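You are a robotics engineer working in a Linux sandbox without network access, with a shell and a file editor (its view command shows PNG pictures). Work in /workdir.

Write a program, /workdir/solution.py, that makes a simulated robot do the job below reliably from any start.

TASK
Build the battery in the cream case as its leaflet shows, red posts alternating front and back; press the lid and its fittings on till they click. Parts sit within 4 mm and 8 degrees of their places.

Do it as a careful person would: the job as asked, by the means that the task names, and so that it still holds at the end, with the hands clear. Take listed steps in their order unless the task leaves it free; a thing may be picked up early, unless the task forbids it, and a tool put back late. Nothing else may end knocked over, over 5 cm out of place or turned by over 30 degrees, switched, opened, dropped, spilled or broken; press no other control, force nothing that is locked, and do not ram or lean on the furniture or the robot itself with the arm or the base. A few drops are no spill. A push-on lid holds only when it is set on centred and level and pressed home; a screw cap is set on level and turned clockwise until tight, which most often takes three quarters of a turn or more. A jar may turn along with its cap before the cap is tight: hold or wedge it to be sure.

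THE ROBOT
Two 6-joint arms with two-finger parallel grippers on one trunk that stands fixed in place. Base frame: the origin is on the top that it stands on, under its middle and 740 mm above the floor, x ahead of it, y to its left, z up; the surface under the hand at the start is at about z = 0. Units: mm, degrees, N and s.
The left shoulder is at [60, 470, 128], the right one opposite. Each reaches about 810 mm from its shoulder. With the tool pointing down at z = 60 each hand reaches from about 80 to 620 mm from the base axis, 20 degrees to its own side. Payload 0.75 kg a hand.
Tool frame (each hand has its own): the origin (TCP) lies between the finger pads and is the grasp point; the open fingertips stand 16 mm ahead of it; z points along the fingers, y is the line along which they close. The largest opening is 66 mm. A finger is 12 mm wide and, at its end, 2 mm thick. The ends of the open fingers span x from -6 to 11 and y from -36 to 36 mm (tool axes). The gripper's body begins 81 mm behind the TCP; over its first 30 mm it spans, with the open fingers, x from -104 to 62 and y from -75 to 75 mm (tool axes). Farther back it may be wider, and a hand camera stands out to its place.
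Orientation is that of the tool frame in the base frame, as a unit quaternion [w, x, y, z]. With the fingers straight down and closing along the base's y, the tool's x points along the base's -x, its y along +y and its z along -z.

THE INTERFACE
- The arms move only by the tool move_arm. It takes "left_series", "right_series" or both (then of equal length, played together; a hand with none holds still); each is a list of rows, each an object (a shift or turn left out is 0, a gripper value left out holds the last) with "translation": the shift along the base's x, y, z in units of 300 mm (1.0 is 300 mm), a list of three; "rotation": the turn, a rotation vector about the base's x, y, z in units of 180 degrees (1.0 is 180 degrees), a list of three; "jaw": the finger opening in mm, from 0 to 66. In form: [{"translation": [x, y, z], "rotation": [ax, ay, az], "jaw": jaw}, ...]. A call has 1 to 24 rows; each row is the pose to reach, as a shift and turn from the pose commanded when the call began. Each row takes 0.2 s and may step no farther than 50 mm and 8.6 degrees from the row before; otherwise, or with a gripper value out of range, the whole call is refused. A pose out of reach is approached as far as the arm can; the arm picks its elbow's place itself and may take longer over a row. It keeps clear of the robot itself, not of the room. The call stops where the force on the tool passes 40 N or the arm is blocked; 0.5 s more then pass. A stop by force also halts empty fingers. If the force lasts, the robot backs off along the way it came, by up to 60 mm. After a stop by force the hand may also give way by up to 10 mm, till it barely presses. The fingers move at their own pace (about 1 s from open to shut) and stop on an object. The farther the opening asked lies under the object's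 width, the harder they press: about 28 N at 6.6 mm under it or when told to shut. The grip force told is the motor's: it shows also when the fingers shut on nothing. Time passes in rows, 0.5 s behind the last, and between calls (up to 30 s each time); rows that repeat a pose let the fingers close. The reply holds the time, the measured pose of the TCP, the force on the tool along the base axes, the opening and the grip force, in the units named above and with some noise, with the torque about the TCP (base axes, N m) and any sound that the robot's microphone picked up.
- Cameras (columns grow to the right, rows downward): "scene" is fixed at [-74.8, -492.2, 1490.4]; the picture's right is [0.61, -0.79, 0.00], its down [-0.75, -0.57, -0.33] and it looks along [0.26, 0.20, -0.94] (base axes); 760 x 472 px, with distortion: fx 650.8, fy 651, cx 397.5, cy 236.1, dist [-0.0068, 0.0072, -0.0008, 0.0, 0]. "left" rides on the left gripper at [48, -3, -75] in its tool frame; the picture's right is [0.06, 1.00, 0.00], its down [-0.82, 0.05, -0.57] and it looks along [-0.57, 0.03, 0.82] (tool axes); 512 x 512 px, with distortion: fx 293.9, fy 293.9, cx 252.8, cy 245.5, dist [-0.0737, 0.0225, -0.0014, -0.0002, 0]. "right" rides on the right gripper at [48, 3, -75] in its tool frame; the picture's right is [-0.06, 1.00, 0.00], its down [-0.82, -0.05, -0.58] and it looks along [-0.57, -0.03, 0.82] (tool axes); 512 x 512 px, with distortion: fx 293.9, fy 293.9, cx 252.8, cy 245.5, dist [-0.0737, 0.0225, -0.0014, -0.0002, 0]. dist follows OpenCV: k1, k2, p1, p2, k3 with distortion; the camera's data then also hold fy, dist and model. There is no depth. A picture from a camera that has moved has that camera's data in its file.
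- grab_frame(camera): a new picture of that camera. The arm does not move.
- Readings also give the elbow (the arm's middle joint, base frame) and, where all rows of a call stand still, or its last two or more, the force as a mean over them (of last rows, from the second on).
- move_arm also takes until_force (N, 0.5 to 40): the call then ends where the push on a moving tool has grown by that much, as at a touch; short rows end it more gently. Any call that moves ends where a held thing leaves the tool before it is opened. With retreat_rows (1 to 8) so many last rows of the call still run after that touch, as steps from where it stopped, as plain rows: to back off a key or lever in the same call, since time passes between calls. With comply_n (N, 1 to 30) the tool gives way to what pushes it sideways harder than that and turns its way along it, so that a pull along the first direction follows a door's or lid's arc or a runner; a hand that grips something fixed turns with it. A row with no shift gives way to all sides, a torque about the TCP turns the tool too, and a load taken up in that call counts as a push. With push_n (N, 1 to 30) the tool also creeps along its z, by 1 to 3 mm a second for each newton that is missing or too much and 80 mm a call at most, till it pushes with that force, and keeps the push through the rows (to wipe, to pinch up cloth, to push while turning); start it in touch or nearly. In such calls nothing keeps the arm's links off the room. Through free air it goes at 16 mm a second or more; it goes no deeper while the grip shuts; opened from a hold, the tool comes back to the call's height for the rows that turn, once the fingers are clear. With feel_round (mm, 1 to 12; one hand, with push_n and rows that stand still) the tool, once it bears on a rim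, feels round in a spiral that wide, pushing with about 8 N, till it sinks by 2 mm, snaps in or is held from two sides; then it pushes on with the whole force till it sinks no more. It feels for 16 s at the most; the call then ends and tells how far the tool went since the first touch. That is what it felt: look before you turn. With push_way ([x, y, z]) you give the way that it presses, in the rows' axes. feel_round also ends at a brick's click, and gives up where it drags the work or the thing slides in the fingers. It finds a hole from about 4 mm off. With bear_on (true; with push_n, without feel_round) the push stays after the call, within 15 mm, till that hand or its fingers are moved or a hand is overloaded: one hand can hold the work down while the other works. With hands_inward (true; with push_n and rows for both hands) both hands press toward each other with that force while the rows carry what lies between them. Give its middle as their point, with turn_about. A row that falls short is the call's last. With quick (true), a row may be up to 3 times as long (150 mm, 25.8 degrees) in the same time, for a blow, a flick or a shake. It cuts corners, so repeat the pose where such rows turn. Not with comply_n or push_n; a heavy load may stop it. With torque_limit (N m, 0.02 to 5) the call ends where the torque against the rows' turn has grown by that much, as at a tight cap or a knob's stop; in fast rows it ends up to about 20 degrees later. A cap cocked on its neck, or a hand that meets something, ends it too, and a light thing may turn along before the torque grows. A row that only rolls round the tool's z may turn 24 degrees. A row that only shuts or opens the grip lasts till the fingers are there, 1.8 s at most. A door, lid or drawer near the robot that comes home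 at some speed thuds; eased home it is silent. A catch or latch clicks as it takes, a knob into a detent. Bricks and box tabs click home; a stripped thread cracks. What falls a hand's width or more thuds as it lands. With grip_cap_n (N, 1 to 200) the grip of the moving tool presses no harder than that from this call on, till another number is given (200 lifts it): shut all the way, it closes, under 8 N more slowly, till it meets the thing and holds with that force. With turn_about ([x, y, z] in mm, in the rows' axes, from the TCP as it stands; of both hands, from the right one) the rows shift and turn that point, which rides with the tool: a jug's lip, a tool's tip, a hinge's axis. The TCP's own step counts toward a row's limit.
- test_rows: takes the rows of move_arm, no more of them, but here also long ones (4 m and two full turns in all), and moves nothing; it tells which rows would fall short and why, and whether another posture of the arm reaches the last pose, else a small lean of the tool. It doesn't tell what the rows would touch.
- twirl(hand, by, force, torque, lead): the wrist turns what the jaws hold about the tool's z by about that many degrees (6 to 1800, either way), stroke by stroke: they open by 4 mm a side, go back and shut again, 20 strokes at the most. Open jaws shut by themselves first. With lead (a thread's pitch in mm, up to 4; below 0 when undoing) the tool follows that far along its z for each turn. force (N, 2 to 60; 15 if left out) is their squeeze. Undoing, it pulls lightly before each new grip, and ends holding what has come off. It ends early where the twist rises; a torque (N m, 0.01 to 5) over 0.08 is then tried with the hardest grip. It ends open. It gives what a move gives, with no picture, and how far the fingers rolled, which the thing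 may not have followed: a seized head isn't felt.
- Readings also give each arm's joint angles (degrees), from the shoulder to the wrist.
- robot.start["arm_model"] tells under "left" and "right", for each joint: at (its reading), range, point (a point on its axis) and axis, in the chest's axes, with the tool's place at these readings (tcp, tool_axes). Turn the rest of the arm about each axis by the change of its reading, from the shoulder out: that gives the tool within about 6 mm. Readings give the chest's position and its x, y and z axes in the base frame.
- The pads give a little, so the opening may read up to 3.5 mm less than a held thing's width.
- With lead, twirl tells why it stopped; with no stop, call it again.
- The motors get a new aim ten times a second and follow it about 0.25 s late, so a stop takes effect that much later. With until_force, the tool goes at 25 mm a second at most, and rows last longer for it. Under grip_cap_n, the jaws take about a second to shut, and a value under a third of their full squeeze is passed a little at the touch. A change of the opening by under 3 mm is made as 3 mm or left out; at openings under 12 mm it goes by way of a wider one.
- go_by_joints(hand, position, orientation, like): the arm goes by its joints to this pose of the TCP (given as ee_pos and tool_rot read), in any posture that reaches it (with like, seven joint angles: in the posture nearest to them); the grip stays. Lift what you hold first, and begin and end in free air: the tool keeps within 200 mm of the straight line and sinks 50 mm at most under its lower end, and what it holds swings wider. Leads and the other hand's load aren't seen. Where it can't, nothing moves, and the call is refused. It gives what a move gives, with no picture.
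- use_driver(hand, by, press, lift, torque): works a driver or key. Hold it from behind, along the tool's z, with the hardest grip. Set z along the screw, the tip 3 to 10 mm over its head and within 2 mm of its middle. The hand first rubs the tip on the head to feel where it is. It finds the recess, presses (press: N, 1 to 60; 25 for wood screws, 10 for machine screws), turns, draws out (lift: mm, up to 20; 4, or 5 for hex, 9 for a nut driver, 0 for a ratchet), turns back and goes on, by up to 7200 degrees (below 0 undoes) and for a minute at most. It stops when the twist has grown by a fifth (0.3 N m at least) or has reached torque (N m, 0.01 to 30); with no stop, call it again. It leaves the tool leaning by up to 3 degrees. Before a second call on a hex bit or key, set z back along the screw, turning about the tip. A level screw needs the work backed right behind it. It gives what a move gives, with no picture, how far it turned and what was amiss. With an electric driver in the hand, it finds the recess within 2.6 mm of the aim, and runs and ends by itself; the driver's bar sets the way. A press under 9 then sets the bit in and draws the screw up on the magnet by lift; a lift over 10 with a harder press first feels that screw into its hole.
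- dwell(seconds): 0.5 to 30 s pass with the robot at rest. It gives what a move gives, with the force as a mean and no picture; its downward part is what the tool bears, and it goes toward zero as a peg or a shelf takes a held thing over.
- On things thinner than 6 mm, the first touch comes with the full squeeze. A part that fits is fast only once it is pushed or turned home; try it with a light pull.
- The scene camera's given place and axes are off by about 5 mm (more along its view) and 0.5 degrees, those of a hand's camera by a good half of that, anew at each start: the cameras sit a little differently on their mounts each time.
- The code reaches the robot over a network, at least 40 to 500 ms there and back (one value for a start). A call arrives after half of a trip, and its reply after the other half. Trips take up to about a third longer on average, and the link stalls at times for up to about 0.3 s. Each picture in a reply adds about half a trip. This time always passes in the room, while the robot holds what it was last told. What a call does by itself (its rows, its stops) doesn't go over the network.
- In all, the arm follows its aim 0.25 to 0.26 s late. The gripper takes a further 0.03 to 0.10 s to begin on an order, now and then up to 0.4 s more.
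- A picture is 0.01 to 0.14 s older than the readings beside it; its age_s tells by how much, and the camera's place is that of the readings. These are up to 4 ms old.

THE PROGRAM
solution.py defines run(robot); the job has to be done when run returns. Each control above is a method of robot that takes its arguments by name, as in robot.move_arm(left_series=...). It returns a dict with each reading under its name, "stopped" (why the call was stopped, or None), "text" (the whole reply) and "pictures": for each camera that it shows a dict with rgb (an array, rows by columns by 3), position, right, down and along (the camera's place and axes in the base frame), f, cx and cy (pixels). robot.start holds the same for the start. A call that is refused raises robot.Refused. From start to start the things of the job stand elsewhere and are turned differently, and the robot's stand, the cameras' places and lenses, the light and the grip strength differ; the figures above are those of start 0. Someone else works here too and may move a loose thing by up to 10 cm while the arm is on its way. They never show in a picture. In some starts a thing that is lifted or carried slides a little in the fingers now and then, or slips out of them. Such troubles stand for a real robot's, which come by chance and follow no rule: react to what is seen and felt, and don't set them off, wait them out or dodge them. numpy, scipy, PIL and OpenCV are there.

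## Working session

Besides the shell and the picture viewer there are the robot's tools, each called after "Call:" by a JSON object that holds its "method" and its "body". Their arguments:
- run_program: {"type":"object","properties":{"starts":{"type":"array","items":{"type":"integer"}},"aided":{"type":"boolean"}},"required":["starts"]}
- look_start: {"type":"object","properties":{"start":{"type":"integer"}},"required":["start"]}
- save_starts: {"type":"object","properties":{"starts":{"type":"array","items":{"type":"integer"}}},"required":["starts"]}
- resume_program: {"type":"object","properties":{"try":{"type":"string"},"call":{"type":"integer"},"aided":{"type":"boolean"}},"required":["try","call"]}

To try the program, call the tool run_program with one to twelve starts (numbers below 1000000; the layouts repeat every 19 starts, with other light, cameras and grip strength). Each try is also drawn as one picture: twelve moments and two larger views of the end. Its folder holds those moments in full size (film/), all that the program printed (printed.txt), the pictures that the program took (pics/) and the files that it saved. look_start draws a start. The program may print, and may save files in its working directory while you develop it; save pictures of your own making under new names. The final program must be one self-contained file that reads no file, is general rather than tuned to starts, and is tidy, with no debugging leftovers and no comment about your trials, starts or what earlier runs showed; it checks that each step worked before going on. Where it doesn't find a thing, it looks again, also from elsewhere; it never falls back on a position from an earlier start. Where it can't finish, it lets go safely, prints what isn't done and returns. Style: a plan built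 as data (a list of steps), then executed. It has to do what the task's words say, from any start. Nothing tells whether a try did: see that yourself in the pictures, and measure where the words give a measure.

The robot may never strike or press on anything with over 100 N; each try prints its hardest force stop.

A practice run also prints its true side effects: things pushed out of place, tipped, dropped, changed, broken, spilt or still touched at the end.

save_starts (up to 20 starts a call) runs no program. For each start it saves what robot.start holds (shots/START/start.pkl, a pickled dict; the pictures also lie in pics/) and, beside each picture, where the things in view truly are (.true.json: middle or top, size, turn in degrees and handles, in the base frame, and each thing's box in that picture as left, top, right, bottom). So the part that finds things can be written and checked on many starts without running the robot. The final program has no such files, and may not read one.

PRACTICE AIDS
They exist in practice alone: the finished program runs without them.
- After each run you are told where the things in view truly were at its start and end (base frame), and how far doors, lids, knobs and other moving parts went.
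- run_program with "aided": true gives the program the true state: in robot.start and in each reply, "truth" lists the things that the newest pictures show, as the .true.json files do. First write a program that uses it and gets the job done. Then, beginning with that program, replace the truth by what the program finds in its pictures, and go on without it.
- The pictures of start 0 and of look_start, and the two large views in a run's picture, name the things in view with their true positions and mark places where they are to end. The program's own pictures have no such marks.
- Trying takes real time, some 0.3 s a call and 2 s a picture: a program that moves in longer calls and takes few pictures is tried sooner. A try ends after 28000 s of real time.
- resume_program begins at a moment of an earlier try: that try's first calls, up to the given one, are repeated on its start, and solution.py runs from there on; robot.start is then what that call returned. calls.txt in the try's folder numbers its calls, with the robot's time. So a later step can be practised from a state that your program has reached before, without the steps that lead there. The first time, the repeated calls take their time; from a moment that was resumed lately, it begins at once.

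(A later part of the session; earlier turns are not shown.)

Call:
{"method": "run_program", "body": {"starts": [134,137,121,122,127,120,123,125,129,130], "aided": true}}

```text
start 134: the program ran to its end; ended at 1007 s after 748 calls; force stops 0; side effects: none; picture: runs/048_start134/film.png
truly, at the start (base frame, mm): empty battery case middle [303.0, -92.0, 46.0], turned -88.0 degrees; plate pack middle [269.0, 170.0, 60.0], turned -87.0 degrees; plate pack middle [477.0, 61.0, 52.0], turned 176.0 degrees; plate pack middle [131.0, -44.0, 52.0], turned -66.0 degrees; plate pack middle [194.0, 285.0, 52.0], turned 21.0 degrees; plate pack middle [98.0, 188.0, 52.0], turned -84.0 degrees; plate pack middle [66.0, 80.0, 52.0], turned -119.0 degrees; cell link middle [406.0, -257.0, 5.0], turned 60.0 degrees; cell link middle [539.0, -408.0, 5.0], turned 94.0 degrees; cell link middle [235.0, -404.0, 5.0], turned 83.0 degrees; cell link middle [338.0, -435.0, 5.0], turned 134.0 degrees; cell link middle [333.0, -356.0, 5.0], turned -28.0 degrees; terminal pillar middle [54.0, -198.0, 20.0], turned -62.0 degrees; terminal pillar middle [281.0, -514.0, 20.0], turned -72.0 degrees; blue battery lid middle [435.0, -103.0, 20.0], turned -82.0 degrees; yellow vent strip middle [20.0, -282.0, 10.0], turned -38.0 degrees
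truly, at the end (base frame, mm): empty battery case middle [302.0, -92.0, 46.0], turned -87.0 degrees; plate pack middle [303.0, -105.0, 57.0], turned 93.0 degrees; plate pack middle [306.0, -161.0, 57.0], turned 93.0 degrees; plate pack middle [301.0, -78.0, 57.0], turned -87.0 degrees; terminal pillar middle [284.0, -163.0, 113.0], turned -89.0 degrees; terminal pillar middle [277.0, -23.0, 113.0], turned 51.0 degrees; blue battery lid middle [302.0, -92.0, 108.0], turned -87.0 degrees; yellow vent strip middle [50.0, -323.0, 10.0], turned -38.0 degrees; yellow vent strip middle [214.0, -227.0, 10.0], turned 150.0 degrees; green charge eye middle [277.0, -108.0, 127.0], turned -39.0 degrees; red post cap middle [385.0, -532.0, 12.0], turned 13.0 degrees; black post cap middle [346.0, -226.0, 12.0], turned -2.0 degrees; refilled battery middle [298.0, 480.0, 58.0], turned -90.0 degrees; red terminal boot middle [343.0, 350.0, 15.0], turned -90.0 degrees; brass thumb nut middle [284.0, 350.0, 6.0], turned -90.0 degrees; black terminal boot middle [343.0, 294.0, 15.0], turned -90.0 degrees
~^^^^^^^^^^^^^
  File "/workdir/dev/parts/p8_scout.py", line 172, in find_lost
    self.look_round(part.T[:3, 3])
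    ~~~~~~~~~~~~~~~^^^^^^^^^^^^^^^
  File "/workdir/dev/parts/p8_scout.py", line 163, in look_round
    self.take_stock(views, near is None, on_case)
    ~~~~~~~~~~~~~~~^^^^^^^^^^^^^^^^^^^^^^^^^^^^^^
  File "/workdir/dev/parts/p8_scout.py", line 193, in take_stock
    tops = [(*bench.case.middle[:2], 115 if bench.lid.on else 92)] * on_case
           ~~~~~~~~~~~~~~~~~~~~~~~~~~~~~~~~~~~~~~~~~~~~~~~~~~~~~~~~^~~~~~~~~
TypeError: can't multiply sequence by non-int of type 'numpy.bool'

start 137: the program ran to its end; ended at 907 s after 703 calls; force stops 0; side effects: none; picture: runs/048_start137/film.png
truly, at the start (base frame, mm): empty battery case middle [241.0, -109.0, 46.0], turned 93.0 degrees; plate pack middle [240.0, 232.0, 52.0], turned -95.0 degrees; plate pack middle [180.0, 176.0, 56.0], turned 114.0 degrees; plate pack middle [464.0, 109.0, 52.0], turned -5.0 degrees; plate pack middle [509.0, 209.0, 52.0], turned 59.0 degrees; plate pack middle [154.0, 29.0, 52.0], turned -44.0 degrees; plate pack middle [371.0, 60.0, 60.0], turned -90.0 degrees; cell link middle [125.0, -64.0, 5.0], turned 79.0 degrees; cell link middle [87.0, -160.0, 5.0], turned 63.0 degrees; cell link middle [393.0, -543.0, 5.0], turned 119.0 degrees; cell link middle [333.0, -497.0, 5.0], turned -27.0 degrees; cell link middle [64.0, -345.0, 5.0], turned 42.0 degrees; terminal pillar middle [185.0, -369.0, 20.0], turned -127.0 degrees; terminal pillar middle [116.0, -360.0, 20.0], turned 177.0 degrees; blue battery lid middle [393.0, -108.0, 20.0], turned -63.0 degrees; yellow vent strip middle [318.0, -258.0, 10.0], turned 175.0 degrees
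truly, at the end (base frame, mm): empty battery case middle [242.0, -108.0, 46.0], turned 93.0 degrees; plate pack middle [242.0, -94.0, 57.0], turned -87.0 degrees; plate pack middle [239.0, -66.0, 57.0], turned 93.0 degrees; plate pack middle [244.0, -150.0, 57.0], turned -87.0 degrees; plate pack middle [238.0, -38.0, 57.0], turned -86.0 degrees; plate pack middle [245.0, -178.0, 57.0], turned 93.0 degrees; plate pack middle [242.0, -122.0, 57.0], turned 94.0 degrees; cell link middle [263.0, -78.0, 98.0], turned -87.0 degrees; cell link middle [220.0, -109.0, 98.0], turned 93.0 degrees; cell link middle [217.0, -53.0, 98.0], turned 93.0 degrees; cell link middle [223.0, -165.0, 98.0], turned -87.0 degrees; cell link middle [265.0, -135.0, 98.0], turned -87.0 degrees; terminal pillar middle [207.0, -354.0, 8.0], turned -2.0 degrees; terminal pillar middle [116.0, -360.0, 20.0], turned 177.0 degrees; blue battery lid middle [393.0, -108.0, 20.0], turned -63.0 degrees; yellow vent strip middle [318.0, -258.0, 10.0], turned 175.0 degrees
~^^^^^^^^^^^^^
  File "/workdir/dev/parts/p8_scout.py", line 172, in find_lost
    self.look_round(part.T[:3, 3])
    ~~~~~~~~~~~~~~~^^^^^^^^^^^^^^^
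  File "/workdir/dev/parts/p8_scout.py", line 163, in look_round
    self.take_stock(views, near is None, on_case)
    ~~~~~~~~~~~~~~~^^^^^^^^^^^^^^^^^^^^^^^^^^^^^^
  File "/workdir/dev/parts/p8_scout.py", line 193, in take_stock
    tops = [(*bench.case.middle[:2], 115 if bench.lid.on else 92)] * on_case
           ~~~~~~~~~~~~~~~~~~~~~~~~~~~~~~~~~~~~~~~~~~~~~~~~~~~~~~~~^~~~~~~~~
TypeError: can't multiply sequence by non-int of type 'numpy.bool'

start 121: the program ran to its end; ended at 1280 s after 939 calls; force stops 0; side effects: none; picture: runs/048_start121/film.png
truly, at the start (base frame, mm): empty battery case middle [273.0, -110.0, 46.0], turned -90.0 degrees; plate pack middle [140.0, -15.0, 52.0], turned 67.0 degrees; plate pack middle [98.0, 78.0, 52.0], turned -103.0 degrees; plate pack middle [188.0, -236.0, 52.0], turned -109.0 degrees; plate pack middle [458.0, 180.0, 52.0], turned 26.0 degrees; plate pack middle [123.0, 247.0, 52.0], turned 125.0 degrees; plate pack middle [355.0, -111.0, 52.0], turned 175.0 degrees; cell link middle [25.0, -336.0, 5.0], turned 40.0 degrees; cell link middle [133.0, -81.0, 5.0], turned -150.0 degrees; cell link middle [487.0, -331.0, 5.0], turned 123.0 degrees; cell link middle [397.0, -423.0, 5.0], turned 168.0 degrees; cell link middle [345.0, -371.0, 5.0], turned -133.0 degrees; terminal pillar middle [306.0, -438.0, 20.0], turned -120.0 degrees; terminal pillar middle [293.0, -280.0, 20.0], turned -165.0 degrees; blue battery lid middle [447.0, -106.0, 20.0], turned -89.0 degrees; yellow vent strip middle [189.0, -119.0, 10.0], turned 101.0 degrees
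truly, at the end (base frame, mm): empty battery case middle [270.0, -110.0, 46.0], turned -90.0 degrees; plate pack middle [270.0, -95.0, 57.0], turned -90.0 degrees; plate pack middle [271.0, -67.0, 57.0], turned 90.0 degrees; plate pack middle [270.0, -179.0, 57.0], turned 90.0 degrees; plate pack middle [270.0, -124.0, 57.0], turned 90.0 degrees; cell link middle [293.0, -165.0, 98.0], turned -90.0 degrees; blue battery lid middle [270.0, -110.0, 108.0], turned -90.0 degrees; yellow vent strip middle [279.0, -68.0, 129.0], turned 90.0 degrees; yellow vent strip middle [280.0, -152.0, 129.0], turned 90.0 degrees; green charge eye middle [245.0, -124.0, 127.0], turned 33.0 degrees; red post cap middle [248.0, -40.0, 127.0], turned 51.0 degrees; black post cap middle [249.0, -180.0, 127.0], turned -110.0 degrees; refilled battery middle [298.0, 480.0, 58.0], turned -90.0 degrees; black terminal boot middle [343.0, 294.0, 15.0], turned -90.0 degrees; white vent filter middle [403.0, 322.0, 9.0], turned -90.0 degrees; terminal spacer middle [230.0, 294.0, 5.0], turned -90.0 degrees
The battery is built.

start 122: the program ran to its end; ended at 778 s after 526 calls; force stops 0; side effects: none; picture: runs/048_start122/film.png
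truly, at the start (base frame, mm): empty battery case middle [276.0, -132.0, 46.0], turned -92.0 degrees; plate pack middle [136.0, 219.0, 52.0], turned -20.0 degrees; plate pack middle [494.0, 175.0, 52.0], turned -24.0 degrees; plate pack middle [101.0, -78.0, 52.0], turned 19.0 degrees; plate pack middle [371.0, 184.0, 60.0], turned -90.0 degrees; plate pack middle [481.0, 80.0, 52.0], turned 170.0 degrees; plate pack middle [371.0, 60.0, 60.0], turned -90.0 degrees; cell link middle [381.0, -231.0, 5.0], turned 177.0 degrees; cell link middle [371.0, -402.0, 5.0], turned 113.0 degrees; cell link middle [489.0, -362.0, 5.0], turned -26.0 degrees; cell link middle [288.0, -481.0, 5.0], turned -88.0 degrees; cell link middle [189.0, -57.0, 5.0], turned -41.0 degrees; terminal pillar middle [110.0, -160.0, 20.0], turned -180.0 degrees; terminal pillar middle [242.0, 3.0, 20.0], turned -21.0 degrees; blue battery lid middle [456.0, -85.0, 20.0], turned -92.0 degrees; yellow vent strip middle [22.0, -269.0, 10.0], turned -159.0 degrees
truly, at the end (base frame, mm): empty battery case middle [277.0, -130.0, 46.0], turned -92.0 degrees; plate pack middle [279.0, -87.0, 57.0], turned 88.0 degrees; plate pack middle [274.0, -199.0, 57.0], turned 88.0 degrees; plate pack middle [279.0, -59.0, 57.0], turned -92.0 degrees; plate pack middle [276.0, -144.0, 57.0], turned 88.0 degrees; plate pack middle [276.0, -172.0, 57.0], turned -92.0 degrees; plate pack middle [276.0, -116.0, 57.0], turned -92.0 degrees; cell link middle [381.0, -231.0, 5.0], turned 177.0 degrees; cell link middle [365.0, -400.0, 5.0], turned 102.0 degrees; cell link middle [489.0, -362.0, 5.0], turned -26.0 degrees; cell link middle [300.0, -74.0, 98.0], turned -91.0 degrees; cell link middle [189.0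, -57.0, 5.0], turned -41.0 degrees; terminal pillar middle [110.0, -160.0, 20.0], turned -180.0 degrees; terminal pillar middle [242.0, 3.0, 20.0], turned -21.0 degrees; blue battery lid middle [456.0, -85.0, 20.0], turned -92.0 degrees; yellow vent strip middle [22.0, -269.0, 10.0], turned -159.0 degrees
~^^^^^^^^^^^^^
  File "/workdir/dev/parts/p8_scout.py", line 172, in find_lost
    self.look_round(part.T[:3, 3])
    ~~~~~~~~~~~~~~~^^^^^^^^^^^^^^^
  File "/workdir/dev/parts/p8_scout.py", line 163, in look_round
    self.take_stock(views, near is None, on_case)
    ~~~~~~~~~~~~~~~^^^^^^^^^^^^^^^^^^^^^^^^^^^^^^
  File "/workdir/dev/parts/p8_scout.py", line 193, in take_stock
    tops = [(*bench.case.middle[:2], 115 if bench.lid.on else 92)] * on_case
           ~~~~~~~~~~~~~~~~~~~~~~~~~~~~~~~~~~~~~~~~~~~~~~~~~~~~~~~~^~~~~~~~~
TypeError: can't multiply sequence by non-int of type 'numpy.bool'

start 127: the program ran to its end; ended at 991 s after 828 calls; force stops 0; side effects: none; picture: runs/048_start127/film.png
truly, at the start (base frame, mm): empty battery case middle [285.0, -188.0, 46.0], turned -101.0 degrees; plate pack middle [124.0, -203.0, 52.0], turned -13.0 degrees; plate pack middle [134.0, -97.0, 52.0], turned -127.0 degrees; plate pack middle [468.0, -64.0, 52.0], turned 59.0 degrees; plate pack middle [434.0, 160.0, 52.0], turned 140.0 degrees; plate pack middle [139.0, 61.0, 52.0], turned -23.0 degrees; plate pack middle [371.0, -40.0, 60.0], turned -90.0 degrees; cell link middle [191.0, -226.0, 5.0], turned 91.0 degrees; cell link middle [549.0, -480.0, 5.0], turned 140.0 degrees; cell link middle [280.0, -406.0, 5.0], turned 104.0 degrees; cell link middle [42.0, -348.0, 5.0], turned 160.0 degrees; cell link middle [376.0, -375.0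, 5.0], turned 132.0 degrees; terminal pillar middle [288.0, -545.0, 20.0], turned 107.0 degrees; terminal pillar middle [426.0, -520.0, 20.0], turned 122.0 degrees; blue battery lid middle [426.0, -236.0, 20.0], turned -102.0 degrees; yellow vent strip middle [186.0, -358.0, 10.0], turned -179.0 degrees
truly, at the end (base frame, mm): empty battery case middle [286.0, -187.0, 46.0], turned -101.0 degrees; plate pack middle [299.0, -118.0, 57.0], turned -101.0 degrees; plate pack middle [289.0, -174.0, 57.0], turned -101.0 degrees; plate pack middle [284.0, -200.0, 57.0], turned 79.0 degrees; plate pack middle [272.0, -256.0, 57.0], turned 79.0 degrees; plate pack middle [294.0, -147.0, 57.0], turned 79.0 degrees; plate pack middle [277.0, -228.0, 57.0], turned -101.0 degrees; cell link middle [259.0, -209.0, 98.0], turned 79.0 degrees; cell link middle [297.0, -245.0, 98.0], turned -101.0 degrees; cell link middle [318.0, -136.0, 98.0], turned -101.0 degrees; cell link middle [270.0, -156.0, 98.0], turned -102.0 degrees; terminal pillar middle [277.0, -114.0, 113.0], turned 6.0 degrees; terminal pillar middle [252.0, -252.0, 113.0], turned -69.0 degrees; blue battery lid middle [286.0, -187.0, 108.0], turned -101.0 degrees; yellow vent strip middle [303.0, -148.0, 129.0], turned -101.0 degrees; yellow vent strip middle [287.0, -230.0, 129.0], turned 79.0 degrees
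The battery is built.

start 120: the program ran to its end; ended at 1144 s after 986 calls; force stops 0; side effects: none; picture: runs/048_start120/film.png
truly, at the start (base frame, mm): empty battery case middle [262.0, -135.0, 46.0], turned -92.0 degrees; plate pack middle [459.0, 145.0, 52.0], turned 10.0 degrees; plate pack middle [167.0, 89.0, 52.0], turned -35.0 degrees; plate pack middle [140.0, -181.0, 52.0], turned -164.0 degrees; plate pack middle [161.0, 242.0, 52.0], turned 59.0 degrees; plate pack middle [480.0, 51.0, 52.0], turned -162.0 degrees; plate pack middle [241.0, 13.0, 52.0], turned 97.0 degrees; cell link middle [385.0, -261.0, 5.0], turned 160.0 degrees; cell link middle [352.0, -324.0, 5.0], turned 16.0 degrees; cell link middle [58.0, -191.0, 5.0], turned -30.0 degrees; cell link middle [170.0, 7.0, 5.0], turned -100.0 degrees; cell link middle [206.0, -532.0, 5.0], turned -11.0 degrees; terminal pillar middle [228.0, -285.0, 20.0], turned 47.0 degrees; terminal pillar middle [185.0, -471.0, 20.0], turned -9.0 degrees; blue battery lid middle [460.0, -120.0, 20.0], turned -93.0 degrees; yellow vent strip middle [142.0, -60.0, 10.0], turned -21.0 degrees
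truly, at the end (base frame, mm): empty battery case middle [289.0, -182.0, 46.0], turned -91.0 degrees; plate pack middle [287.0, -251.0, 57.0], turned 89.0 degrees; plate pack middle [291.0, -113.0, 57.0], turned -91.0 degrees; plate pack middle [290.0, -139.0, 57.0], turned 89.0 degrees; cell link middle [310.0, -238.0, 98.0], turned -92.0 degrees; cell link middle [313.0, -127.0, 98.0], turned 88.0 degrees; cell link middle [268.0, -152.0, 98.0], turned -92.0 degrees; terminal pillar middle [269.0, -111.0, 113.0], turned 108.0 degrees; blue battery lid middle [289.0, -182.0, 108.0], turned -91.0 degrees; yellow vent strip middle [297.0, -224.0, 129.0], turned -91.0 degrees; yellow vent strip middle [298.0, -140.0, 129.0], turned -91.0 degrees; green charge eye middle [262.0, -195.0, 127.0], turned -50.0 degrees; red post cap middle [268.0, -111.0, 127.0], turned -121.0 degrees; black post cap middle [265.0, -251.0, 127.0], turned -122.0 degrees; refilled battery middle [298.0, 480.0, 58.0], turned -90.0 degrees; red terminal boot middle [343.0, 350.0, 15.0], turned -90.0 degrees
The battery is built.

start 123: the program ran to its end; ended at 608 s after 525 calls; force stops 0; side effects: none; picture: runs/048_start123/film.png
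truly, at the start (base frame, mm): empty battery case middle [273.0, -110.0, 46.0], turned -90.0 degrees; plate pack middle [106.0, 186.0, 52.0], turned -139.0 degrees; plate pack middle [181.0, 112.0, 56.0], turned 102.0 degrees; plate pack middle [232.0, 242.0, 52.0], turned -80.0 degrees; plate pack middle [396.0, 249.0, 56.0], turned -179.0 degrees; plate pack middle [453.0, 170.0, 52.0], turned -174.0 degrees; plate pack middle [175.0, -56.0, 52.0], turned -47.0 degrees; cell link middle [371.0, -309.0, 5.0], turned -118.0 degrees; cell link middle [259.0, -420.0, 5.0], turned -89.0 degrees; cell link middle [449.0, -393.0, 5.0], turned 8.0 degrees; cell link middle [175.0, -405.0, 5.0], turned 32.0 degrees; cell link middle [231.0, -516.0, 5.0], turned 41.0 degrees; terminal pillar middle [449.0, -327.0, 20.0], turned 87.0 degrees; terminal pillar middle [200.0, -351.0, 20.0], turned 155.0 degrees; blue battery lid middle [411.0, -115.0, 20.0], turned 85.0 degrees; yellow vent strip middle [283.0, -267.0, 10.0], turned -136.0 degrees
truly, at the end (base frame, mm): empty battery case middle [275.0, -109.0, 46.0], turned -89.0 degrees; plate pack middle [277.0, -151.0, 57.0], turned -89.0 degrees; plate pack middle [276.0, -94.0, 57.0], turned -90.0 degrees; plate pack middle [276.0, -122.0, 57.0], turned 90.0 degrees; plate pack middle [275.0, -179.0, 57.0], turned 90.0 degrees; plate pack middle [274.0, -66.0, 57.0], turned 91.0 degrees; plate pack middle [274.0, -38.0, 57.0], turned -89.0 degrees; cell link middle [371.0, -309.0, 5.0], turned -118.0 degrees; cell link middle [310.0, -497.0, 5.0], turned -88.0 degrees; cell link middle [449.0, -393.0, 5.0], turned 8.0 degrees; cell link middle [175.0, -405.0, 5.0], turned 32.0 degrees; cell link middle [297.0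, -51.0, 98.0], turned -89.0 degrees; terminal pillar middle [449.0, -327.0, 20.0], turned 87.0 degrees; terminal pillar middle [200.0, -351.0, 20.0], turned 155.0 degrees; blue battery lid middle [411.0, -115.0, 20.0], turned 85.0 degrees; yellow vent strip middle [283.0, -267.0, 10.0], turned -136.0 degrees
~^^^^^^^^^^^^^
  File "/workdir/dev/parts/p8_scout.py", line 172, in find_lost
    self.look_round(part.T[:3, 3])
    ~~~~~~~~~~~~~~~^^^^^^^^^^^^^^^
  File "/workdir/dev/parts/p8_scout.py", line 163, in look_round
    self.take_stock(views, near is None, on_case)
    ~~~~~~~~~~~~~~~^^^^^^^^^^^^^^^^^^^^^^^^^^^^^^
  File "/workdir/dev/parts/p8_scout.py", line 193, in take_stock
    tops = [(*bench.case.middle[:2], 115 if bench.lid.on else 92)] * on_case
           ~~~~~~~~~~~~~~~~~~~~~~~~~~~~~~~~~~~~~~~~~~~~~~~~~~~~~~~~^~~~~~~~~
TypeError: can't multiply sequence by non-int of type 'numpy.bool'

start 125: the program ran to its end; ended at 757 s after 590 calls; force stops 0; side effects: none; picture: runs/048_start125/film.png
truly, at the start (base frame, mm): empty battery case middle [295.0, -135.0, 46.0], turned 112.0 degrees; plate pack middle [192.0, -53.0, 52.0], turned 4.0 degrees; plate pack middle [214.0, 287.0, 19.0], turned 81.0 degrees; plate pack middle [91.0, 47.0, 56.0], turned 108.0 degrees; plate pack middle [457.0, 24.0, 52.0], turned 107.0 degrees; plate pack middle [229.0, 128.0, 60.0], turned 91.0 degrees; plate pack middle [436.0, 141.0, 52.0], turned 41.0 degrees; cell link middle [416.0, -429.0, 5.0], turned -104.0 degrees; cell link middle [361.0, -363.0, 5.0], turned 179.0 degrees; cell link middle [284.0, -413.0, 5.0], turned 127.0 degrees; cell link middle [230.0, -406.0, 5.0], turned -91.0 degrees; cell link middle [532.0, -311.0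, 5.0], turned 18.0 degrees; terminal pillar middle [346.0, -313.0, 20.0], turned -180.0 degrees; terminal pillar middle [141.0, -273.0, 20.0], turned -116.0 degrees; blue battery lid middle [440.0, -106.0, 20.0], turned -89.0 degrees; yellow vent strip middle [231.0, -321.0, 10.0], turned -42.0 degrees
truly, at the end (base frame, mm): empty battery case middle [295.0, -135.0, 46.0], turned 112.0 degrees; plate pack middle [321.0, -199.0, 57.0], turned 112.0 degrees; plate pack middle [269.0, -70.0, 57.0], turned -68.0 degrees; plate pack middle [301.0, -148.0, 57.0], turned 112.0 degrees; plate pack middle [310.0, -173.0, 57.0], turned -68.0 degrees; plate pack middle [279.0, -97.0, 57.0], turned 112.0 degrees; plate pack middle [290.0, -122.0, 57.0], turned -68.0 degrees; cell link middle [326.0, -152.0, 98.0], turned 112.0 degrees; cell link middle [253.0, -91.0, 98.0], turned -68.0 degrees; cell link middle [295.0, -194.0, 98.0], turned -68.0 degrees; cell link middle [275.0, -142.0, 98.0], turned -68.0 degrees; cell link middle [579.0, -384.0, 5.0], turned 14.0 degrees; terminal pillar middle [346.0, -313.0, 20.0], turned -180.0 degrees; terminal pillar middle [141.0, -273.0, 20.0], turned -116.0 degrees; blue battery lid middle [440.0, -106.0, 20.0], turned -89.0 degrees; yellow vent strip middle [231.0, -321.0, 10.0], turned -42.0 degrees
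~^^^^^^^^^^^^^
  File "/workdir/dev/parts/p8_scout.py", line 172, in find_lost
    self.look_round(part.T[:3, 3])
    ~~~~~~~~~~~~~~~^^^^^^^^^^^^^^^
  File "/workdir/dev/parts/p8_scout.py", line 163, in look_round
    self.take_stock(views, near is None, on_case)
    ~~~~~~~~~~~~~~~^^^^^^^^^^^^^^^^^^^^^^^^^^^^^^
  File "/workdir/dev/parts/p8_scout.py", line 193, in take_stock
    tops = [(*bench.case.middle[:2], 115 if bench.lid.on else 92)] * on_case
           ~~~~~~~~~~~~~~~~~~~~~~~~~~~~~~~~~~~~~~~~~~~~~~~~~~~~~~~~^~~~~~~~~
TypeError: can't multiply sequence by non-int of type 'numpy.bool'

start 129: the program ran to its end; ended at 1491 s after 894 calls; force stops 0; side effects: none; picture: runs/048_start129/film.png
truly, at the start (base frame, mm): empty battery case middle [289.0, -246.0, 46.0], turned -90.0 degrees; plate pack middle [265.0, 84.0, 60.0], turned -90.0 degrees; plate pack middle [477.0, -39.0, 52.0], turned -21.0 degrees; plate pack middle [557.0, 89.0, 52.0], turned 112.0 degrees; plate pack middle [129.0, -51.0, 52.0], turned -140.0 degrees; plate pack middle [371.0, 22.0, 60.0], turned -90.0 degrees; plate pack middle [304.0, 192.0, 29.0], turned -130.0 degrees; cell link middle [383.0, -472.0, 5.0], turned -91.0 degrees; cell link middle [195.0, -298.0, 5.0], turned 20.0 degrees; cell link middle [218.0, -416.0, 5.0], turned 75.0 degrees; cell link middle [164.0, -191.0, 5.0], turned 154.0 degrees; terminal pillar middle [320.0, -101.0, 20.0], turned 21.0 degrees; terminal pillar middle [63.0, -313.0, 20.0], turned -134.0 degrees; blue battery lid middle [466.0, -262.0, 20.0], turned -89.0 degrees; yellow vent strip middle [471.0, -602.0, 10.0], turned 61.0 degrees; yellow vent strip middle [382.0, -211.0, 10.0], turned 74.0 degrees
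truly, at the end (base frame, mm): empty battery case middle [290.0, -245.0, 46.0], turned -90.0 degrees; plate pack middle [290.0, -315.0, 57.0], turned 90.0 degrees; terminal pillar middle [269.0, -314.0, 113.0], turned 169.0 degrees; blue battery lid middle [290.0, -245.0, 108.0], turned -90.0 degrees; yellow vent strip middle [299.0, -203.0, 129.0], turned 90.0 degrees; yellow vent strip middle [299.0, -287.0, 129.0], turned -90.0 degrees; green charge eye middle [264.0, -259.0, 127.0], turned -49.0 degrees; red post cap middle [268.0, -175.0, 127.0], turned 132.0 degrees; black post cap middle [268.0, -315.0, 127.0], turned -125.0 degrees; refilled battery middle [298.0, 380.0, 58.0], turned -90.0 degrees; brass thumb nut middle [284.0, 250.0, 6.0], turned -90.0 degrees; long valve cover middle [398.0, 530.0, 7.0], turned -90.0 degrees; terminal spacer middle [230.0, 250.0, 5.0], turned -90.0 degrees; black terminal boot middle [353.0, 221.0, 15.0], turned -81.0 degrees; white vent filter middle [403.0, 222.0, 9.0], turned -90.0 degrees; brass thumb nut middle [284.0, 196.0, 6.0], turned -88.0 degrees
The battery is built.

start 130: the program ran to its end; ended at 288 s after 239 calls; force stops 0; side effects: none; picture: runs/048_start130/film.png
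truly, at the start (base frame, mm): empty battery case middle [267.0, -149.0, 46.0], turned -88.0 degrees; plate pack middle [202.0, 203.0, 56.0], turned 25.0 degrees; plate pack middle [133.0, 62.0, 56.0], turned 108.0 degrees; plate pack middle [121.0, -183.0, 52.0], turned 126.0 degrees; plate pack middle [46.0, 174.0, 52.0], turned 37.0 degrees; plate pack middle [45.0, -97.0, 52.0], turned -72.0 degrees; plate pack middle [518.0, 114.0, 52.0], turned 106.0 degrees; cell link middle [237.0, -480.0, 5.0], turned -13.0 degrees; cell link middle [538.0, -456.0, 5.0], turned 30.0 degrees; cell link middle [188.0, -346.0, 5.0], turned 15.0 degrees; cell link middle [85.0, -22.0, 5.0], turned -90.0 degrees; cell link middle [272.0, -303.0, 5.0], turned -82.0 degrees; terminal pillar middle [243.0, -542.0, 20.0], turned 115.0 degrees; terminal pillar middle [292.0, -416.0, 20.0], turned -115.0 degrees; blue battery lid middle [395.0, -218.0, 20.0], turned -104.0 degrees; yellow vent strip middle [369.0, -358.0, 10.0], turned -11.0 degrees
truly, at the end (base frame, mm): empty battery case middle [273.0, -151.0, 46.0], turned -89.0 degrees; plate pack middle [203.0, 203.0, 56.0], turned 25.0 degrees; plate pack middle [187.0, -66.0, 12.0], turned 160.0 degrees; plate pack middle [270.0, -81.0, 57.0], turned -89.0 degrees; plate pack middle [46.0, 174.0, 52.0], turned 37.0 degrees; plate pack middle [272.0, -137.0, 57.0], turned -89.0 degrees; plate pack middle [518.0, 114.0, 52.0], turned 106.0 degrees; cell link middle [237.0, -480.0, 5.0], turned -13.0 degrees; cell link middle [188.0, -346.0, 5.0], turned 15.0 degrees; cell link middle [85.0, -22.0, 5.0], turned -90.0 degrees; cell link middle [272.0, -303.0, 5.0], turned -82.0 degrees; terminal pillar middle [243.0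, -542.0, 20.0], turned 115.0 degrees; terminal pillar middle [292.0, -416.0, 20.0], turned -115.0 degrees; blue battery lid middle [395.0, -218.0, 20.0], turned -104.0 degrees; yellow vent strip middle [369.0, -358.0, 10.0], turned -11.0 degrees; yellow vent strip middle [135.0, -282.0, 10.0], turned 1.0 degrees
~^^^^^^^^^^^^^
  File "/workdir/dev/parts/p8_scout.py", line 172, in find_lost
    self.look_round(part.T[:3, 3])
    ~~~~~~~~~~~~~~~^^^^^^^^^^^^^^^
  File "/workdir/dev/parts/p8_scout.py", line 163, in look_round
    self.take_stock(views, near is None, on_case)
    ~~~~~~~~~~~~~~~^^^^^^^^^^^^^^^^^^^^^^^^^^^^^^
  File "/workdir/dev/parts/p8_scout.py", line 193, in take_stock
    tops = [(*bench.case.middle[:2], 115 if bench.lid.on else 92)] * on_case
           ~~~~~~~~~~~~~~~~~~~~~~~~~~~~~~~~~~~~~~~~~~~~~~~~~~~~~~~~^~~~~~~~~
TypeError: can't multiply sequence by non-int of type 'numpy.bool'
```

```bash
cd /workdir/dev; sed -n 520,1000p ../final.py
```

```text
    @property
    def tool(self):
        return self.model.tool(self.q)

    def elbow_room(self, q):
        """How far the upper arm's corner, which swings out behind the shoulder, keeps from the wall at the right."""
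        return SHOULDER[self.hand][1] + (300 * np.sin(q[1]) - 44) * np.sin(q[0]) - 60 * abs(np.cos(q[0])) - self.wall

    def anchor(self, T):
        """Goes to a pose by the robot's own planner, after which the commanded pose is known."""
        turn = Rotation.from_matrix(T[:3, :3]).as_quat()[[3, 0, 1, 2]]
        self.note(self.robot.go_by_joints(hand=self.hand, position=T[:3, 3].tolist(), orientation=turn.tolist()))
        self.aim, self.adrift = backward(self.hand, T), False

    def levers(self, q, point):
        """How a point that rides with the tool shifts, and how the tool turns, with each joint."""
        tool, frames = self.model.chain(q)
        axes = np.array([F[:3, k] for F, k in zip(frames, AXES)])
        return np.c_[np.cross(axes, apply(tool, point) - np.array(frames)[:6, :3, 3]), axes].T

    def play(self, q):
        """Middle and half width of the band in which each joint comes to rest beside its aim."""
        fore = abs(np.sin(q[1] + q[2]))
        shoulder = .1 + (.58 + .34 * self.load) * abs(np.sin(q[1] + .2) + fore)
        elbow = .1 + (.36 + .4 * self.load) * fore
        roll, pitch = -self.levers(q, (0, 0, 0))[2, 3:5] / HAND_LENGTH * np.add((.45, .2), .72 * self.load)
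        return (np.radians([.05, shoulder, elbow, roll - .03, pitch - .08, 0]) + self.trim,
                np.radians([.14, .12 + .55 * shoulder, .15 + .42 * elbow, .17, .22, .25]))

    def rows(self, aims):
        origin = forward(self.hand, self.aim)
        return [{'translation': ((T[:3, 3] - origin[:3, 3]) / 300).tolist(),
                 'rotation': (Rotation.from_matrix(T[:3, :3] @ origin[:3, :3].T).as_rotvec() / np.pi).tolist()}
                for T in (forward(self.hand, aim) for aim in aims)]

    def send(self, aims, jaw=None, **options):
        """One call. False where it was stopped or fell short; after that the aim is only a guess."""
        rows = self.rows(aims)
        if jaw is not None:
            rows = [dict(row, jaw=float(np.clip(jaw, 0, 66))) for row in rows]
        self.note(self.robot.move_arm(**{self.hand + '_series': rows}, **options))
        done = not self.reply['stopped'] and 'out of reach' not in self.reply['text']
        self.aim = aims[-1]
        if not done:
            self.aim, self.adrift = self.q - (0 if 'measured one' in self.reply['text'] else self.play(self.q)[0]), True
        return done

    def allows(self, path):
        """Whether the robot would follow these joint angles without meeting itself."""
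        picks = np.unique(np.linspace(0, len(path) - 1, 24).round().astype(int))
        try:
            reply = self.robot.test_rows(**{self.hand + '_series': self.rows([path[i] for i in picks])})
        except self.robot.Refused:
            return True
        return 'would fall short' not in reply['text']

    def split(self, a, b, mm=36, degrees=7.):
        """Even steps from one set of joint angles to another, none too long for a row. An outstretched arm goes
        slowly, or its friction would be taken for a push."""
        count = 1
        while True:
            path = [a + (b - a) * i / count for i in range(count + 1)]
            poses = [forward(self.hand, q) for q in path]
            worst = np.max([np.divide(apart(A, B), (mm, degrees)) for A, B in zip(poses, poses[1:])])
            pace = np.clip((np.degrees(min(a[2], b[2])) - 30 - 14 * self.load) / 4, 2.5 - self.load, 12)
            worst = max(worst, (np.degrees(abs(b - a)) / (12, pace * (2 - self.load), pace, 12, 12, 12)).max() / count)
            if worst <= 1:
                return path[1:]
            count = int(count * worst) + 1

    def straight(self, A, B, step=30):
        distance, angle = apart(A, B)
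        count = int(max(distance / step, angle / 6)) + 1
        return [self.model.joints(between(A, B, (i + 1) / count)) for i in range(count)]

    def follow(self, path, jaw=None, free=True):
        """Runs through a list of joint angles. In free air it learns how far the joints now sag."""
        start = last = self.q
        way, aims, self.shaken = np.zeros(6), [self.aim], np.zeros(6, bool)
        for q in path:
            moves = abs(q - last) > np.radians(.15)
            way, last = np.where(moves, np.sign(q - last), way), np.where(moves, q, last)
            sag, band = self.play(q)
            aims += self.split(aims[-1], q - sag + way * band, 48, 8.3)
        for first in range(1, len(aims), 21):
            if not self.send(aims[first:first + 21], jaw):
                return False
        if free:
            self.learn(way * ((self.q - start) * way > np.radians(.8)))
        return True

    def learn(self, way):
        if self.adrift:
            return
        sag, band = self.play(self.q)
        lag = self.q - self.aim - sag
        self.trim = self.trim + ~LIGHT * np.where(way != 0, .5 * (lag + way * band), lag - lag.clip(-band, band))

    def line(self, T, step=30, free=True):
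        return self.follow(self.straight(self.tool, T, step), free=free)

    def nudge(self, turn, free=True, shake=False):
        """Turns some joints a little, their play taken up first; the others are left without strain.
        Those to shake swing about their aim, ever less, and so come to rest right on it."""
        sag, band = self.play(self.q)
        way, pull = np.sign(turn), self.aim + sag - self.q
        pull = np.where(way == 0, pull.clip(-.5 * band, .5 * band), way * np.maximum(pull * way, .9 * band))
        aim = self.q - sag + np.where(shake, 0, pull) + turn
        done = self.send(self.split(self.aim, aim, 10) + [aim + swing * shake for swing in SHAKE if np.any(shake)])
        if free and not done:
            raise Trouble('the %s hand has met something' % self.hand)
        if free:
            self.learn(way * (np.arange(6) == 2))

    def sink(self, point, mm):
        """Lowers a point that rides with the tool by the shoulder alone."""
        self.nudge(-np.eye(6)[1] * mm / self.levers(self.q, point)[2, 1], free=False)

    def correct(self, T, point, above=0., within=1., span=30., finely=False):
        """One correction toward a pose, judged at a point that rides with the tool and a span around it. With above,
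        the point is to stay that much higher, where the shoulder alone can lower it. True where none was needed.
        Elbow and forearm make no small turns well, so the wrist makes up for them."""
        self.trim = self.trim + .7 * self.shaken * (self.q - self.aim - self.play(self.q)[0])
        low = self.q.copy()
        for _ in range(3):
            tool, J = self.model.tool(low), self.levers(low, point)
            miss = np.r_[apply(T, point) - apply(tool, point), untwist(T @ inv(tool))[3:]]
            low[1] += miss[2] / J[2, 1]
        if np.linalg.norm(miss[:3]) > 30 or np.linalg.norm(miss[3:]) > .3:
            raise Trouble('the %s hand is far from where it should be' % self.hand)
        turn, shake = np.zeros(6), LIGHT & finely & (not self.shaken.any())
        if np.linalg.norm(miss * (1, 1, 0, 0, 0, span)) > within or np.degrees(np.linalg.norm(miss[3:5])) > 1.5 or shake.any():
            used = abs(np.linalg.solve(J, miss)) >= np.radians([0, 0, .8 * np.cos(low[3]) ** 2, .5, 0, 0])
            weights = np.array([1, 1, 1, 10, 10, 100])
            turn[used] = np.linalg.lstsq(weights[:, None] * J[:, used], weights * miss, rcond=None)[0]
            matters = abs(turn) * np.linalg.norm(J.T * (1, 1, 1, 40, 40, span), axis=1) > .4 * within
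            shake |= LIGHT & finely & matters
            turn[LIGHT & ~matters & ~shake] = 0
        turn[1] += low[1] - self.q[1] + above / J[2, 1]
        if abs(turn[1] * J[2, 1]) < .8 + min(.25 * above, 2):
            turn[1] = 0
        if turn.any():
            self.shaken = shake if shake.any() else self.shaken & (turn == 0)
            self.nudge(turn, shake=shake)
        return not turn.any()

    def settle(self, T, point=(0, 0, 0), within=1.2, rounds=4):
        return any(self.correct(T, point, 0, within) for _ in range(rounds))

    def press(self, point):
        """Pushes straight down ever harder, each joint by its share so that the tool does not tilt, till
        something clicks; then eases off."""
        aim, felt, clicks = self.q - self.play(self.q)[0], 0, self.clicks
        for force in (12, 19, 25, 29, 32, 35):
            aim = aim - SOFTNESS * self.levers(self.q, point)[2] / 1000 * np.clip(force - felt, 0, 12)
            done = self.send(self.split(self.aim, aim, 8) + [aim])
            felt = self.reply[self.hand + '_wrist_force'][2]
            if self.clicks > clicks or not done:
                break
        self.send(self.split(self.aim, .4 * self.aim + .6 * (self.q - self.play(self.q)[0])))

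    def jaws(self, width, force=200):
        self.send([self.aim] * 2, width, **({} if force == self.squeeze else {'grip_cap_n': force}))
        self.squeeze = force
        return self.width

    def look(self, margin=4):
        """A new picture of this arm's camera, with the fingers masked."""
        reply = self.robot.grab_frame(camera=self.hand)
        picture = reply['pictures'][self.hand]
        self.listen(reply)
        self.q = backward(self.hand, camera_pose(picture) @ inv(self.model.mount))
        view = View(picture, self.tool @ self.model.eye)
        view.mask_fingers(self.model.eye, self.width, margin)
        view.q, view.hand = self.q, self.hand
        return view


# ---------------------------------------------------------------- the battery's parts
# Each frame has its origin under the part's middle. The case's x runs from + to -; its label faces -y.

CELL_X = (np.arange(6) - 2.5) * 28
POST_Y = 22


def case_shape():
    shape = Shape()
    shape.box(-85.3, 85.3, -40.8, 40.8, 0, 92)
    shape.frame(-85.3, 85.3, -40.8, 40.8, 92, 4, BRIGHT)
    shape.frame(-85.3, 85.3, -40.8, 40.8, 0, 8)
    for x in (-85.3, 85.3):
        for y in (-40.8, 40.8):
            shape.line((x, y, 0), (x, y, 92), (x, y, 0), 8)
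    for x in CELL_X:
        shape.frame(x - 12.55, x + 12.55, -38.1, 38.1, 92, 4.5, -BRIGHT)
    return shape


def pack_shape():
    """The red post is at -y."""
    shape = Shape()
    shape.box(-11.5, 11.5, -36, 36, 0, 70)
    shape.box(-10.1, 10.1, -37, 37, 0, 73)
    shape.frame(-11.5, 11.5, -36, 36, 0, 3.5)
    for side in (-1, 1):
        for x in (-11.5, 11.5):
            shape.line((x, 36 * side, 0), (x, 36 * side, 70), (x, 36 * side, 0), 6)
        y = side * POST_Y
        shape.box(-11, 11, y - 6, y + 6, 70, 78)
        shape.box(-11.5, 11.5, y - 7, y + 7, 77.8, 82.8)
        shape.frame(-11.5, 11.5, y - 7, y + 7, 82.8, 2.7)
        if side < 0:
            shape.frame(-11.5, 11.5, y - 7, y + 7, 77.8, 2.7, RED)
        shape.cylinder(0, y, 6.8, 82.8, 87.8)
        shape.ring(0, y, 87.8, 6.8, 14)
        shape.cylinder(0, y, 4, 87.8, 102.5, 14)
    return shape


def link_shape():
    shape = Shape()
    shape.box(-23, 23, -8.5, 8.5, 0, 10, 2.5)
    for x in (-14, 14):
        shape.ring(x, 0, 10, 5, 22)
    return shape


def pillar_shape():
    shape = Shape()
    shape.cylinder(0, 0, 7.7, 0, 19, 24, top=False, foot=True)
    shape.cylinder(0, 0, 7.4, 19, 38, 24)
    shape.cylinder(0, 0, 5.7, 38, 40)
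    shape.ring(0, 0, 40, 5.7, 14)
    shape.ring(0, 0, 0, 5, 18, -BRIGHT)
    return shape


def lid_shape():
    """The red ring is at -x; both rings are at -y."""
    shape = Shape(BLUE)
    shape.box(-89, 89, -44.5, 44.5, 0, 26.9, 5)
    shape.box(-84, 84, -4, 22, 26.9, 39, 5, foot=False)
    shape.cylinder(14, -26, 9, 26.9, 37, 18)
    shape.ring(14, -26, 37, 5.5, 16, -BRIGHT)
    for x in CELL_X:
        shape.ring(x, 9, 39, 5.8, 16, -BRIGHT)
    shape.ring(-70, -POST_Y, 27.2, 13.4, 24, RED)
    shape.ring(-70, -POST_Y, 27.2, 9.6, 20, -RED)
    shape.ring(70, -POST_Y, 27.2, 13.4, 24, -BLUE)
    return shape


def eye_shape():
    shape = Shape((-.55, .58, -.6))
    shape.cylinder(0, 0, 4.7, 0, 8, 14, top=False, foot=True)
    shape.cylinder(0, 0, 8.3, 8, 17, 30, foot=True)
    return shape


def strip_shape():
    shape = Shape((.4, .25, -.88), 1.3)
    shape.box(-39, 39, -9, 9, 8, 20, 2.5)
    for x in (-28, 0, 28):
        shape.cylinder(x, 0, 5, 0, 8, 16, top=False, foot=True)
    return shape


def cap_shape(tint, radius):
    shape = Shape(tint, .8)
    shape.cylinder(0, 0, radius, 0, 23, 36, foot=True)
    shape.ring(0, 0, 0, 9.7, 48, -BRIGHT)
    return shape


# ---------------------------------------------------------------- grips and the room they need

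UPRIGHT = np.eye(4)
PADS, TIPS = np.array([2.7, 0, 11]), np.array([2.7, 0, 16])


class Grip:
    """A way to hold a part: the turns of the hand, the place of the pads' middle, the fingertips' lowest height,
    the width held and how much wider the fingers open for it. The hand may lean along the part, roll across
    it and slide along it. All this is given for the part as it rests."""

    def __init__(self, yaws, pads, tips, width, extra, lean=40, rolls=(0,), slides=(0,), rest=UPRIGHT):
        self.width, self.opening, self.holds = width, min(width + extra, 66), []
        for lean, roll, slide, yaw in itertools.product(range(-lean, lean + 1, 10), rolls, slides, yaws):
            R = pointing(yaw, lean) @ rx(np.radians(roll))
            reach = (pads[2] - tips - abs(R[2, :2]) @ (5.75, self.opening / 2 + 2)) / -R[2, 2]
            if reach > 2:
                cost = (lean / 20) ** 2 + abs(roll) / 7 + abs(slide) / 15
                self.holds.append((inv(rest) @ pose(R, np.add(pads, (slide, 0, 0)) - R @ (2.7, 0, 16 - reach)), cost))


class Kind:
    """A sort of part: its shape and colours, the turns that leave it alike, how it is held, a red mark that
    tells its ends apart, the poses other than standing in which it may come to rest (a small part is stood up by
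    way of the first), and the moves that leave it looking much alike."""

    def __init__(self, shape, colours, turns, grips, spare_grips=(), load=0., mark=None, falls=(), twins=()):
        self.shape, self.colours, self.turns, self.mark, self.load = shape, colours, turns, mark, load
        self.grips, self.spare_grips, self.falls, self.twins = list(grips), list(spare_grips), list(falls), list(twins)
        self.points = shape.edge_points(np.array([0, 0, 1e3]))[::4, :3]
        self.middle = np.array([0, 0, self.points[:, 2].max() / 2])
        self.span = np.linalg.norm(self.points, axis=1).max()
        self.round, self.small = len(turns) > 2, self.span < 50

    def lowest(self, T):
        return apply(T, self.points)[:, 2].min()


def lying(axis, degrees, height, middle):
    """A part turned over, with a point of its upright axis at a height above the table."""
    R = axis(np.radians(degrees))
    return pose(R, (0, 0, height) - R @ (0, 0, middle))


def round_kind(shape, colours, width, height, pads, tips, slide=-7):
    turns, side, flip = range(0, 360, 30), lying(ry, 90, width / 2, height / 2), lying(rx, 180, height, 0)
    spare = [*(Grip(turns, (0, 0, z), z - 7, width, 9, 50) for z in {pads, min(pads, 16)}),
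             Grip((0, 180), (pads - height / 2, 0, width / 2), 1.8, width, 13, 50, slides=(0, slide), rest=side),
             Grip(turns, (0, 0, height - pads), 2.5, width, 9, 50, rest=flip)]
    return Kind(shape, colours, turns, [Grip(turns, (0, 0, pads), tips, width, 13)], spare, falls=[side, flip], twins=[flip])


def towing_grip(sides, yaws, leans, width, extra):
    """A grip from the side round a pack's posts, or round one of them."""
    grip = Grip((), (), 0, width, extra)
    for side, yaw, lean, way in itertools.product(sides, yaws, leans, (-1, 1)):
        R, z = pointing(yaw, way * lean), 97 if side else np.interp(lean, (75, 120), (87, 99))
        grip.holds.append((pose(R, (0, side * POST_Y, z) - R @ PADS), abs(side) + abs(R[1, 2]) + ((lean - 80) / 30) ** 2))
    return grip


TOWING = [towing_grip((0,), (0, 180), range(45, 121, 15), 58, 8), towing_grip((-1, 1), range(0, 360, 20), (55, 75, 92), 8, 16)]
METAL = ('lead', 'dark')
ON_EDGE = lying(rx, 90, 8.5, 5)
STRIP_FALLS = [lying(ry, 90, 39, 10), lying(rx, 90, 9, 10), lying(rx, -90, 9, 10), lying(rx, 180, 10, 10)]
KINDS = {
    'case': Kind(case_shape(), METAL + ('cream', 'blue', 'red'), (0,), [], twins=[place(x) for x in (-28, 28, -56, 56)]),
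    'lid': Kind(lid_shape(), ('blue', 'dark', 'red'), (0,), [Grip((0, 180), (-4, 9, 34.5), 29.5, 26, 12, 20)],
                load=.4, mark=(-70, -POST_Y - 11.5, 27)),
    'pack': Kind(pack_shape(), METAL + ('red', 'cream'), (0,), [Grip((0, 180), (0, 0, 85), 79.5, 58, 8, 20)],
                 [*(Grip((0, 180), (0, 0, 60), 49, 23, extra, 50, slides=(-24, 0, 24), rest=place(yaw=90)) for extra in (22, 9)),
                  Grip((0, 180), (0, 0, 85), 78, 58, 8)],
                 load=1., mark=(0, -POST_Y, 81),
                 falls=[lying(axis, side * tilt, height, 52) for side in (-1, 1)
                        for axis, tilt, height in ((ry, 90, 13), (ry, 79, 24), (ry, 58, 38), (ry, 30, 51), (rx, 90, 37))]),
    'strip': Kind(strip_shape(), ('yellow',), (0, 180), [Grip((0, 180), (0, 0, 16.3), 11.5, 18, 13)],
                  [Grip((0, 180), (0, 0, 15), 9, 18, 9, slides=(-25, 0, 25)),
                   Grip((0, 180), (0, 0, 14), 2.5, 21, 9, 20, (-28, 28), (-25, 0, 25)),
                   *(Grip((0, 180), (-28, 0, 9), 2, width, 13, 50, rest=rest) for width, rest in zip((20, 20, 18), STRIP_FALLS[1:]))],
                  falls=STRIP_FALLS),
    'link': Kind(link_shape(), METAL, (0, 180), [Grip((0, 180), (0, 0, 7), 2.5, 17, 13)],
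                 [Grip((90, 270), (0, 0, 7), 2.5, 46, 11), Grip((0, 180), (0, 0, 7.5), 2.5, 17, 8, slides=(-14, 0, 14)),
                  Grip((0, 180), (0, 0, 9), 2, 18, 8, 20, (-14, 14), (-14, 0, 14)), Grip((0, 180), (0, 0, 10), 5, 10, 13, 20, rest=ON_EDGE),
                  Grip((90, 270), (0, -3.5, 8.5), 2.3, 46, 11, 50, rest=ON_EDGE)],
                 falls=[ON_EDGE], twins=[ON_EDGE]),
    'pillar': round_kind(pillar_shape(), METAL, 15, 40, 29, 21),
    'eye': round_kind(eye_shape(), ('green',), 16.6, 20, 13, 9, -2.4),
    'red cap': round_kind(cap_shape((.35, -.67, -.65), 11.8), ('red',), 24, 23, 16, 9),
    'black cap': round_kind(cap_shape(-BRIGHT, 12), METAL, 24, 23, 16, 9),
}

# The gripper's rail, motor, cameras and wrist as boxes in the tool's frame.
HAND_BODY = [((-18, -75, -100), (20, 75, -70)), ((-35, -40, -105), (35, 40, -90)), ((42, -9, -95), (62, 9, -73)),
             ((-112, -25, -140), (-60, 25, -93)), ((-40, -30, -215), (25, 30, -105))]


@functools.lru_cache(64)
def hand_points(width):
    """Points on the gripper, each with the room it is to keep."""
    points = []
    for z in (16, 11, 6, 0, -8, -17, -27, -38, -50, -62):
        x0, x1, y0, y1 = (np.interp(-z, -np.array(FINGER)[:, 0], column) for column in np.array(FINGER)[:, 1:].T)
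        points += [(x, side * (width / 2 + y), z, np.interp(-z, (-16, 20), (1, 3)))
                   for side in (-1, 1) for x in np.linspace(x0, x1, 3 if z > -20 else 4) for y in (y0, y1)]
    for low, high in HAND_BODY:
        axes = [np.linspace(a, b, int((b - a) / 22) + 2) for a, b in zip(low, high)]
        grid = np.stack(np.meshgrid(*axes), -1).reshape(-1, 3)
        points += [(*p, 7) for p in grid[((grid == low) | (grid == high)).any(1)]]
    return np.array(points)


OPEN_HAND = hand_points(66)
RAIL = np.array([(x, y, z) for x in (-18, 20) for y in range(-75, 76, 15) for z in (-100, -70)])


def from_trunk(T):
    """How far the fingers and their rail keep from where the robot surely would not let them go, round its
    shoulders and its mast and from 32 mm above the table on. Up to 24 mm from there it may refuse too."""
    fingers = [(2.7, y, 16 - max(32 - apply(T, TIPS)[2], 0)) for y in (-18, 18)]
    points = apply(T, np.vstack([RAIL, fingers]))[:, :2]
    return min(np.hypot(*(points - (x, y)).T).min() - radius for x, y, radius in ((60, -470, 103), (60, 470, 103), (0, 0, 62)))


def room(points, T, obstacles):
    """What is left at each point, moved by T, of the room it is to keep; 20 mm count as plenty."""
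    world = apply(T, points[:, :3])
    low, high = world.min(0) - 30, world.max(0) + 30
    left = np.full(len(points), 20.)
    for shape, where, span in obstacles:
        if (where[:3, 3] > low - span).all() and (where[:3, 3] < high + span).all():
            near = np.linalg.norm(world - where[:3, 3], axis=1) < span + 30
            if near.any():
                left[near] = np.minimum(left[near], shape.distance(apply(inv(where), world[near])) - points[near, 3])
    return left


def strain(arm, T):
    """0 for an easy posture, growing toward the ends of the joints' ranges, and infinite beyond them."""
    q = arm.model.joints(T)
    spare = np.degrees(np.minimum(q - LOWEST, HIGHEST - q))
    if spare.min() < 0 or arm.elbow_room(q) < 5 or apart(arm.model.tool(q), T)[0] > 1:
        return np.inf
    return ((1 - spare / (10, 10, 25, 10, 15, 12)).clip(0) ** 2).sum() * 3


def tipped(T, tilt=0., lift=14.):
    """The pose of a fallen pack once it has been tipped up over its lower edge to that tilt, and lifted."""
    side = np.sign(T[2, 0])
    R, edge = rz(np.arctan2(-T[0, 1], T[1, 1])) @ ry(-side * np.radians(tilt)), (-11.5 * side, 0, 0)
    return pose(R, apply(T, edge) - R @ edge + (0, 0, lift - 36 * abs(T[2, 1])))


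def backed(T, gap):
    """The pose drawn back from what it grips: as nearly straight up as the fingers' faces and the trunk allow."""
    up = (0, 0, 1) - T[2, 1] * T[:3, 1]
    way = max((way / way[2] for way in (up, up - T[:3, 2], up - 4 * T[:3, 2]) if way is up or way[2] > .5 * np.linalg.norm(way)),
              key=lambda way: min(from_trunk(shifted(T, *35 * way)), 24))
    return shifted(T, *gap * way)


# ---------------------------------------------------------------- what lies on the bench

class Part:
    """A thing of the job: its pose, unless it is lost, and what it is fitted to."""

    def __init__(self, kind):
        self.kind, self.T, self.lost = kind, None, True
        self.on, self.seat = None, None
        self.tried = []

    @property
    def shape(self):
        return KINDS[self.kind].shape

    @property
    def solid(self):
        return self.shape, self.T, KINDS[self.kind].span

    @property
    def on_face(self):
        return self.kind == 'pack' and abs(self.T[2, 0]) > .37

    @property
    def middle(self):
        return apply(self.T, KINDS[self.kind].middle)


class Bench:
    """The two arms and all that is known to stand on the bench."""

    def __init__(self, robot, kinds):
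        self.left, self.right = Arm(robot, 'left'), Arm(robot, 'right')
        self.parts = [Part(kind) for kind in ['case'] + kinds]
        self.case, self.lid = self.parts[0], self.parts[1 + kinds.index('lid')]
        self.tape, self.spots, self.strays = np.inf, np.zeros((0, 3)), []
        self.enclose(place(y=self.right.wall), [(-900, 900, 520)])

    def other(self, arm):
        return self.left if arm is self.right else self.right

    def loose(self, kind=None):
        return [part for part in self.parts if part.on is None and kind in (None, part.kind)]

    def missing(self, kind=None):
        return [part for part in self.loose(kind) if part.lost]

    def base(self, step):
```

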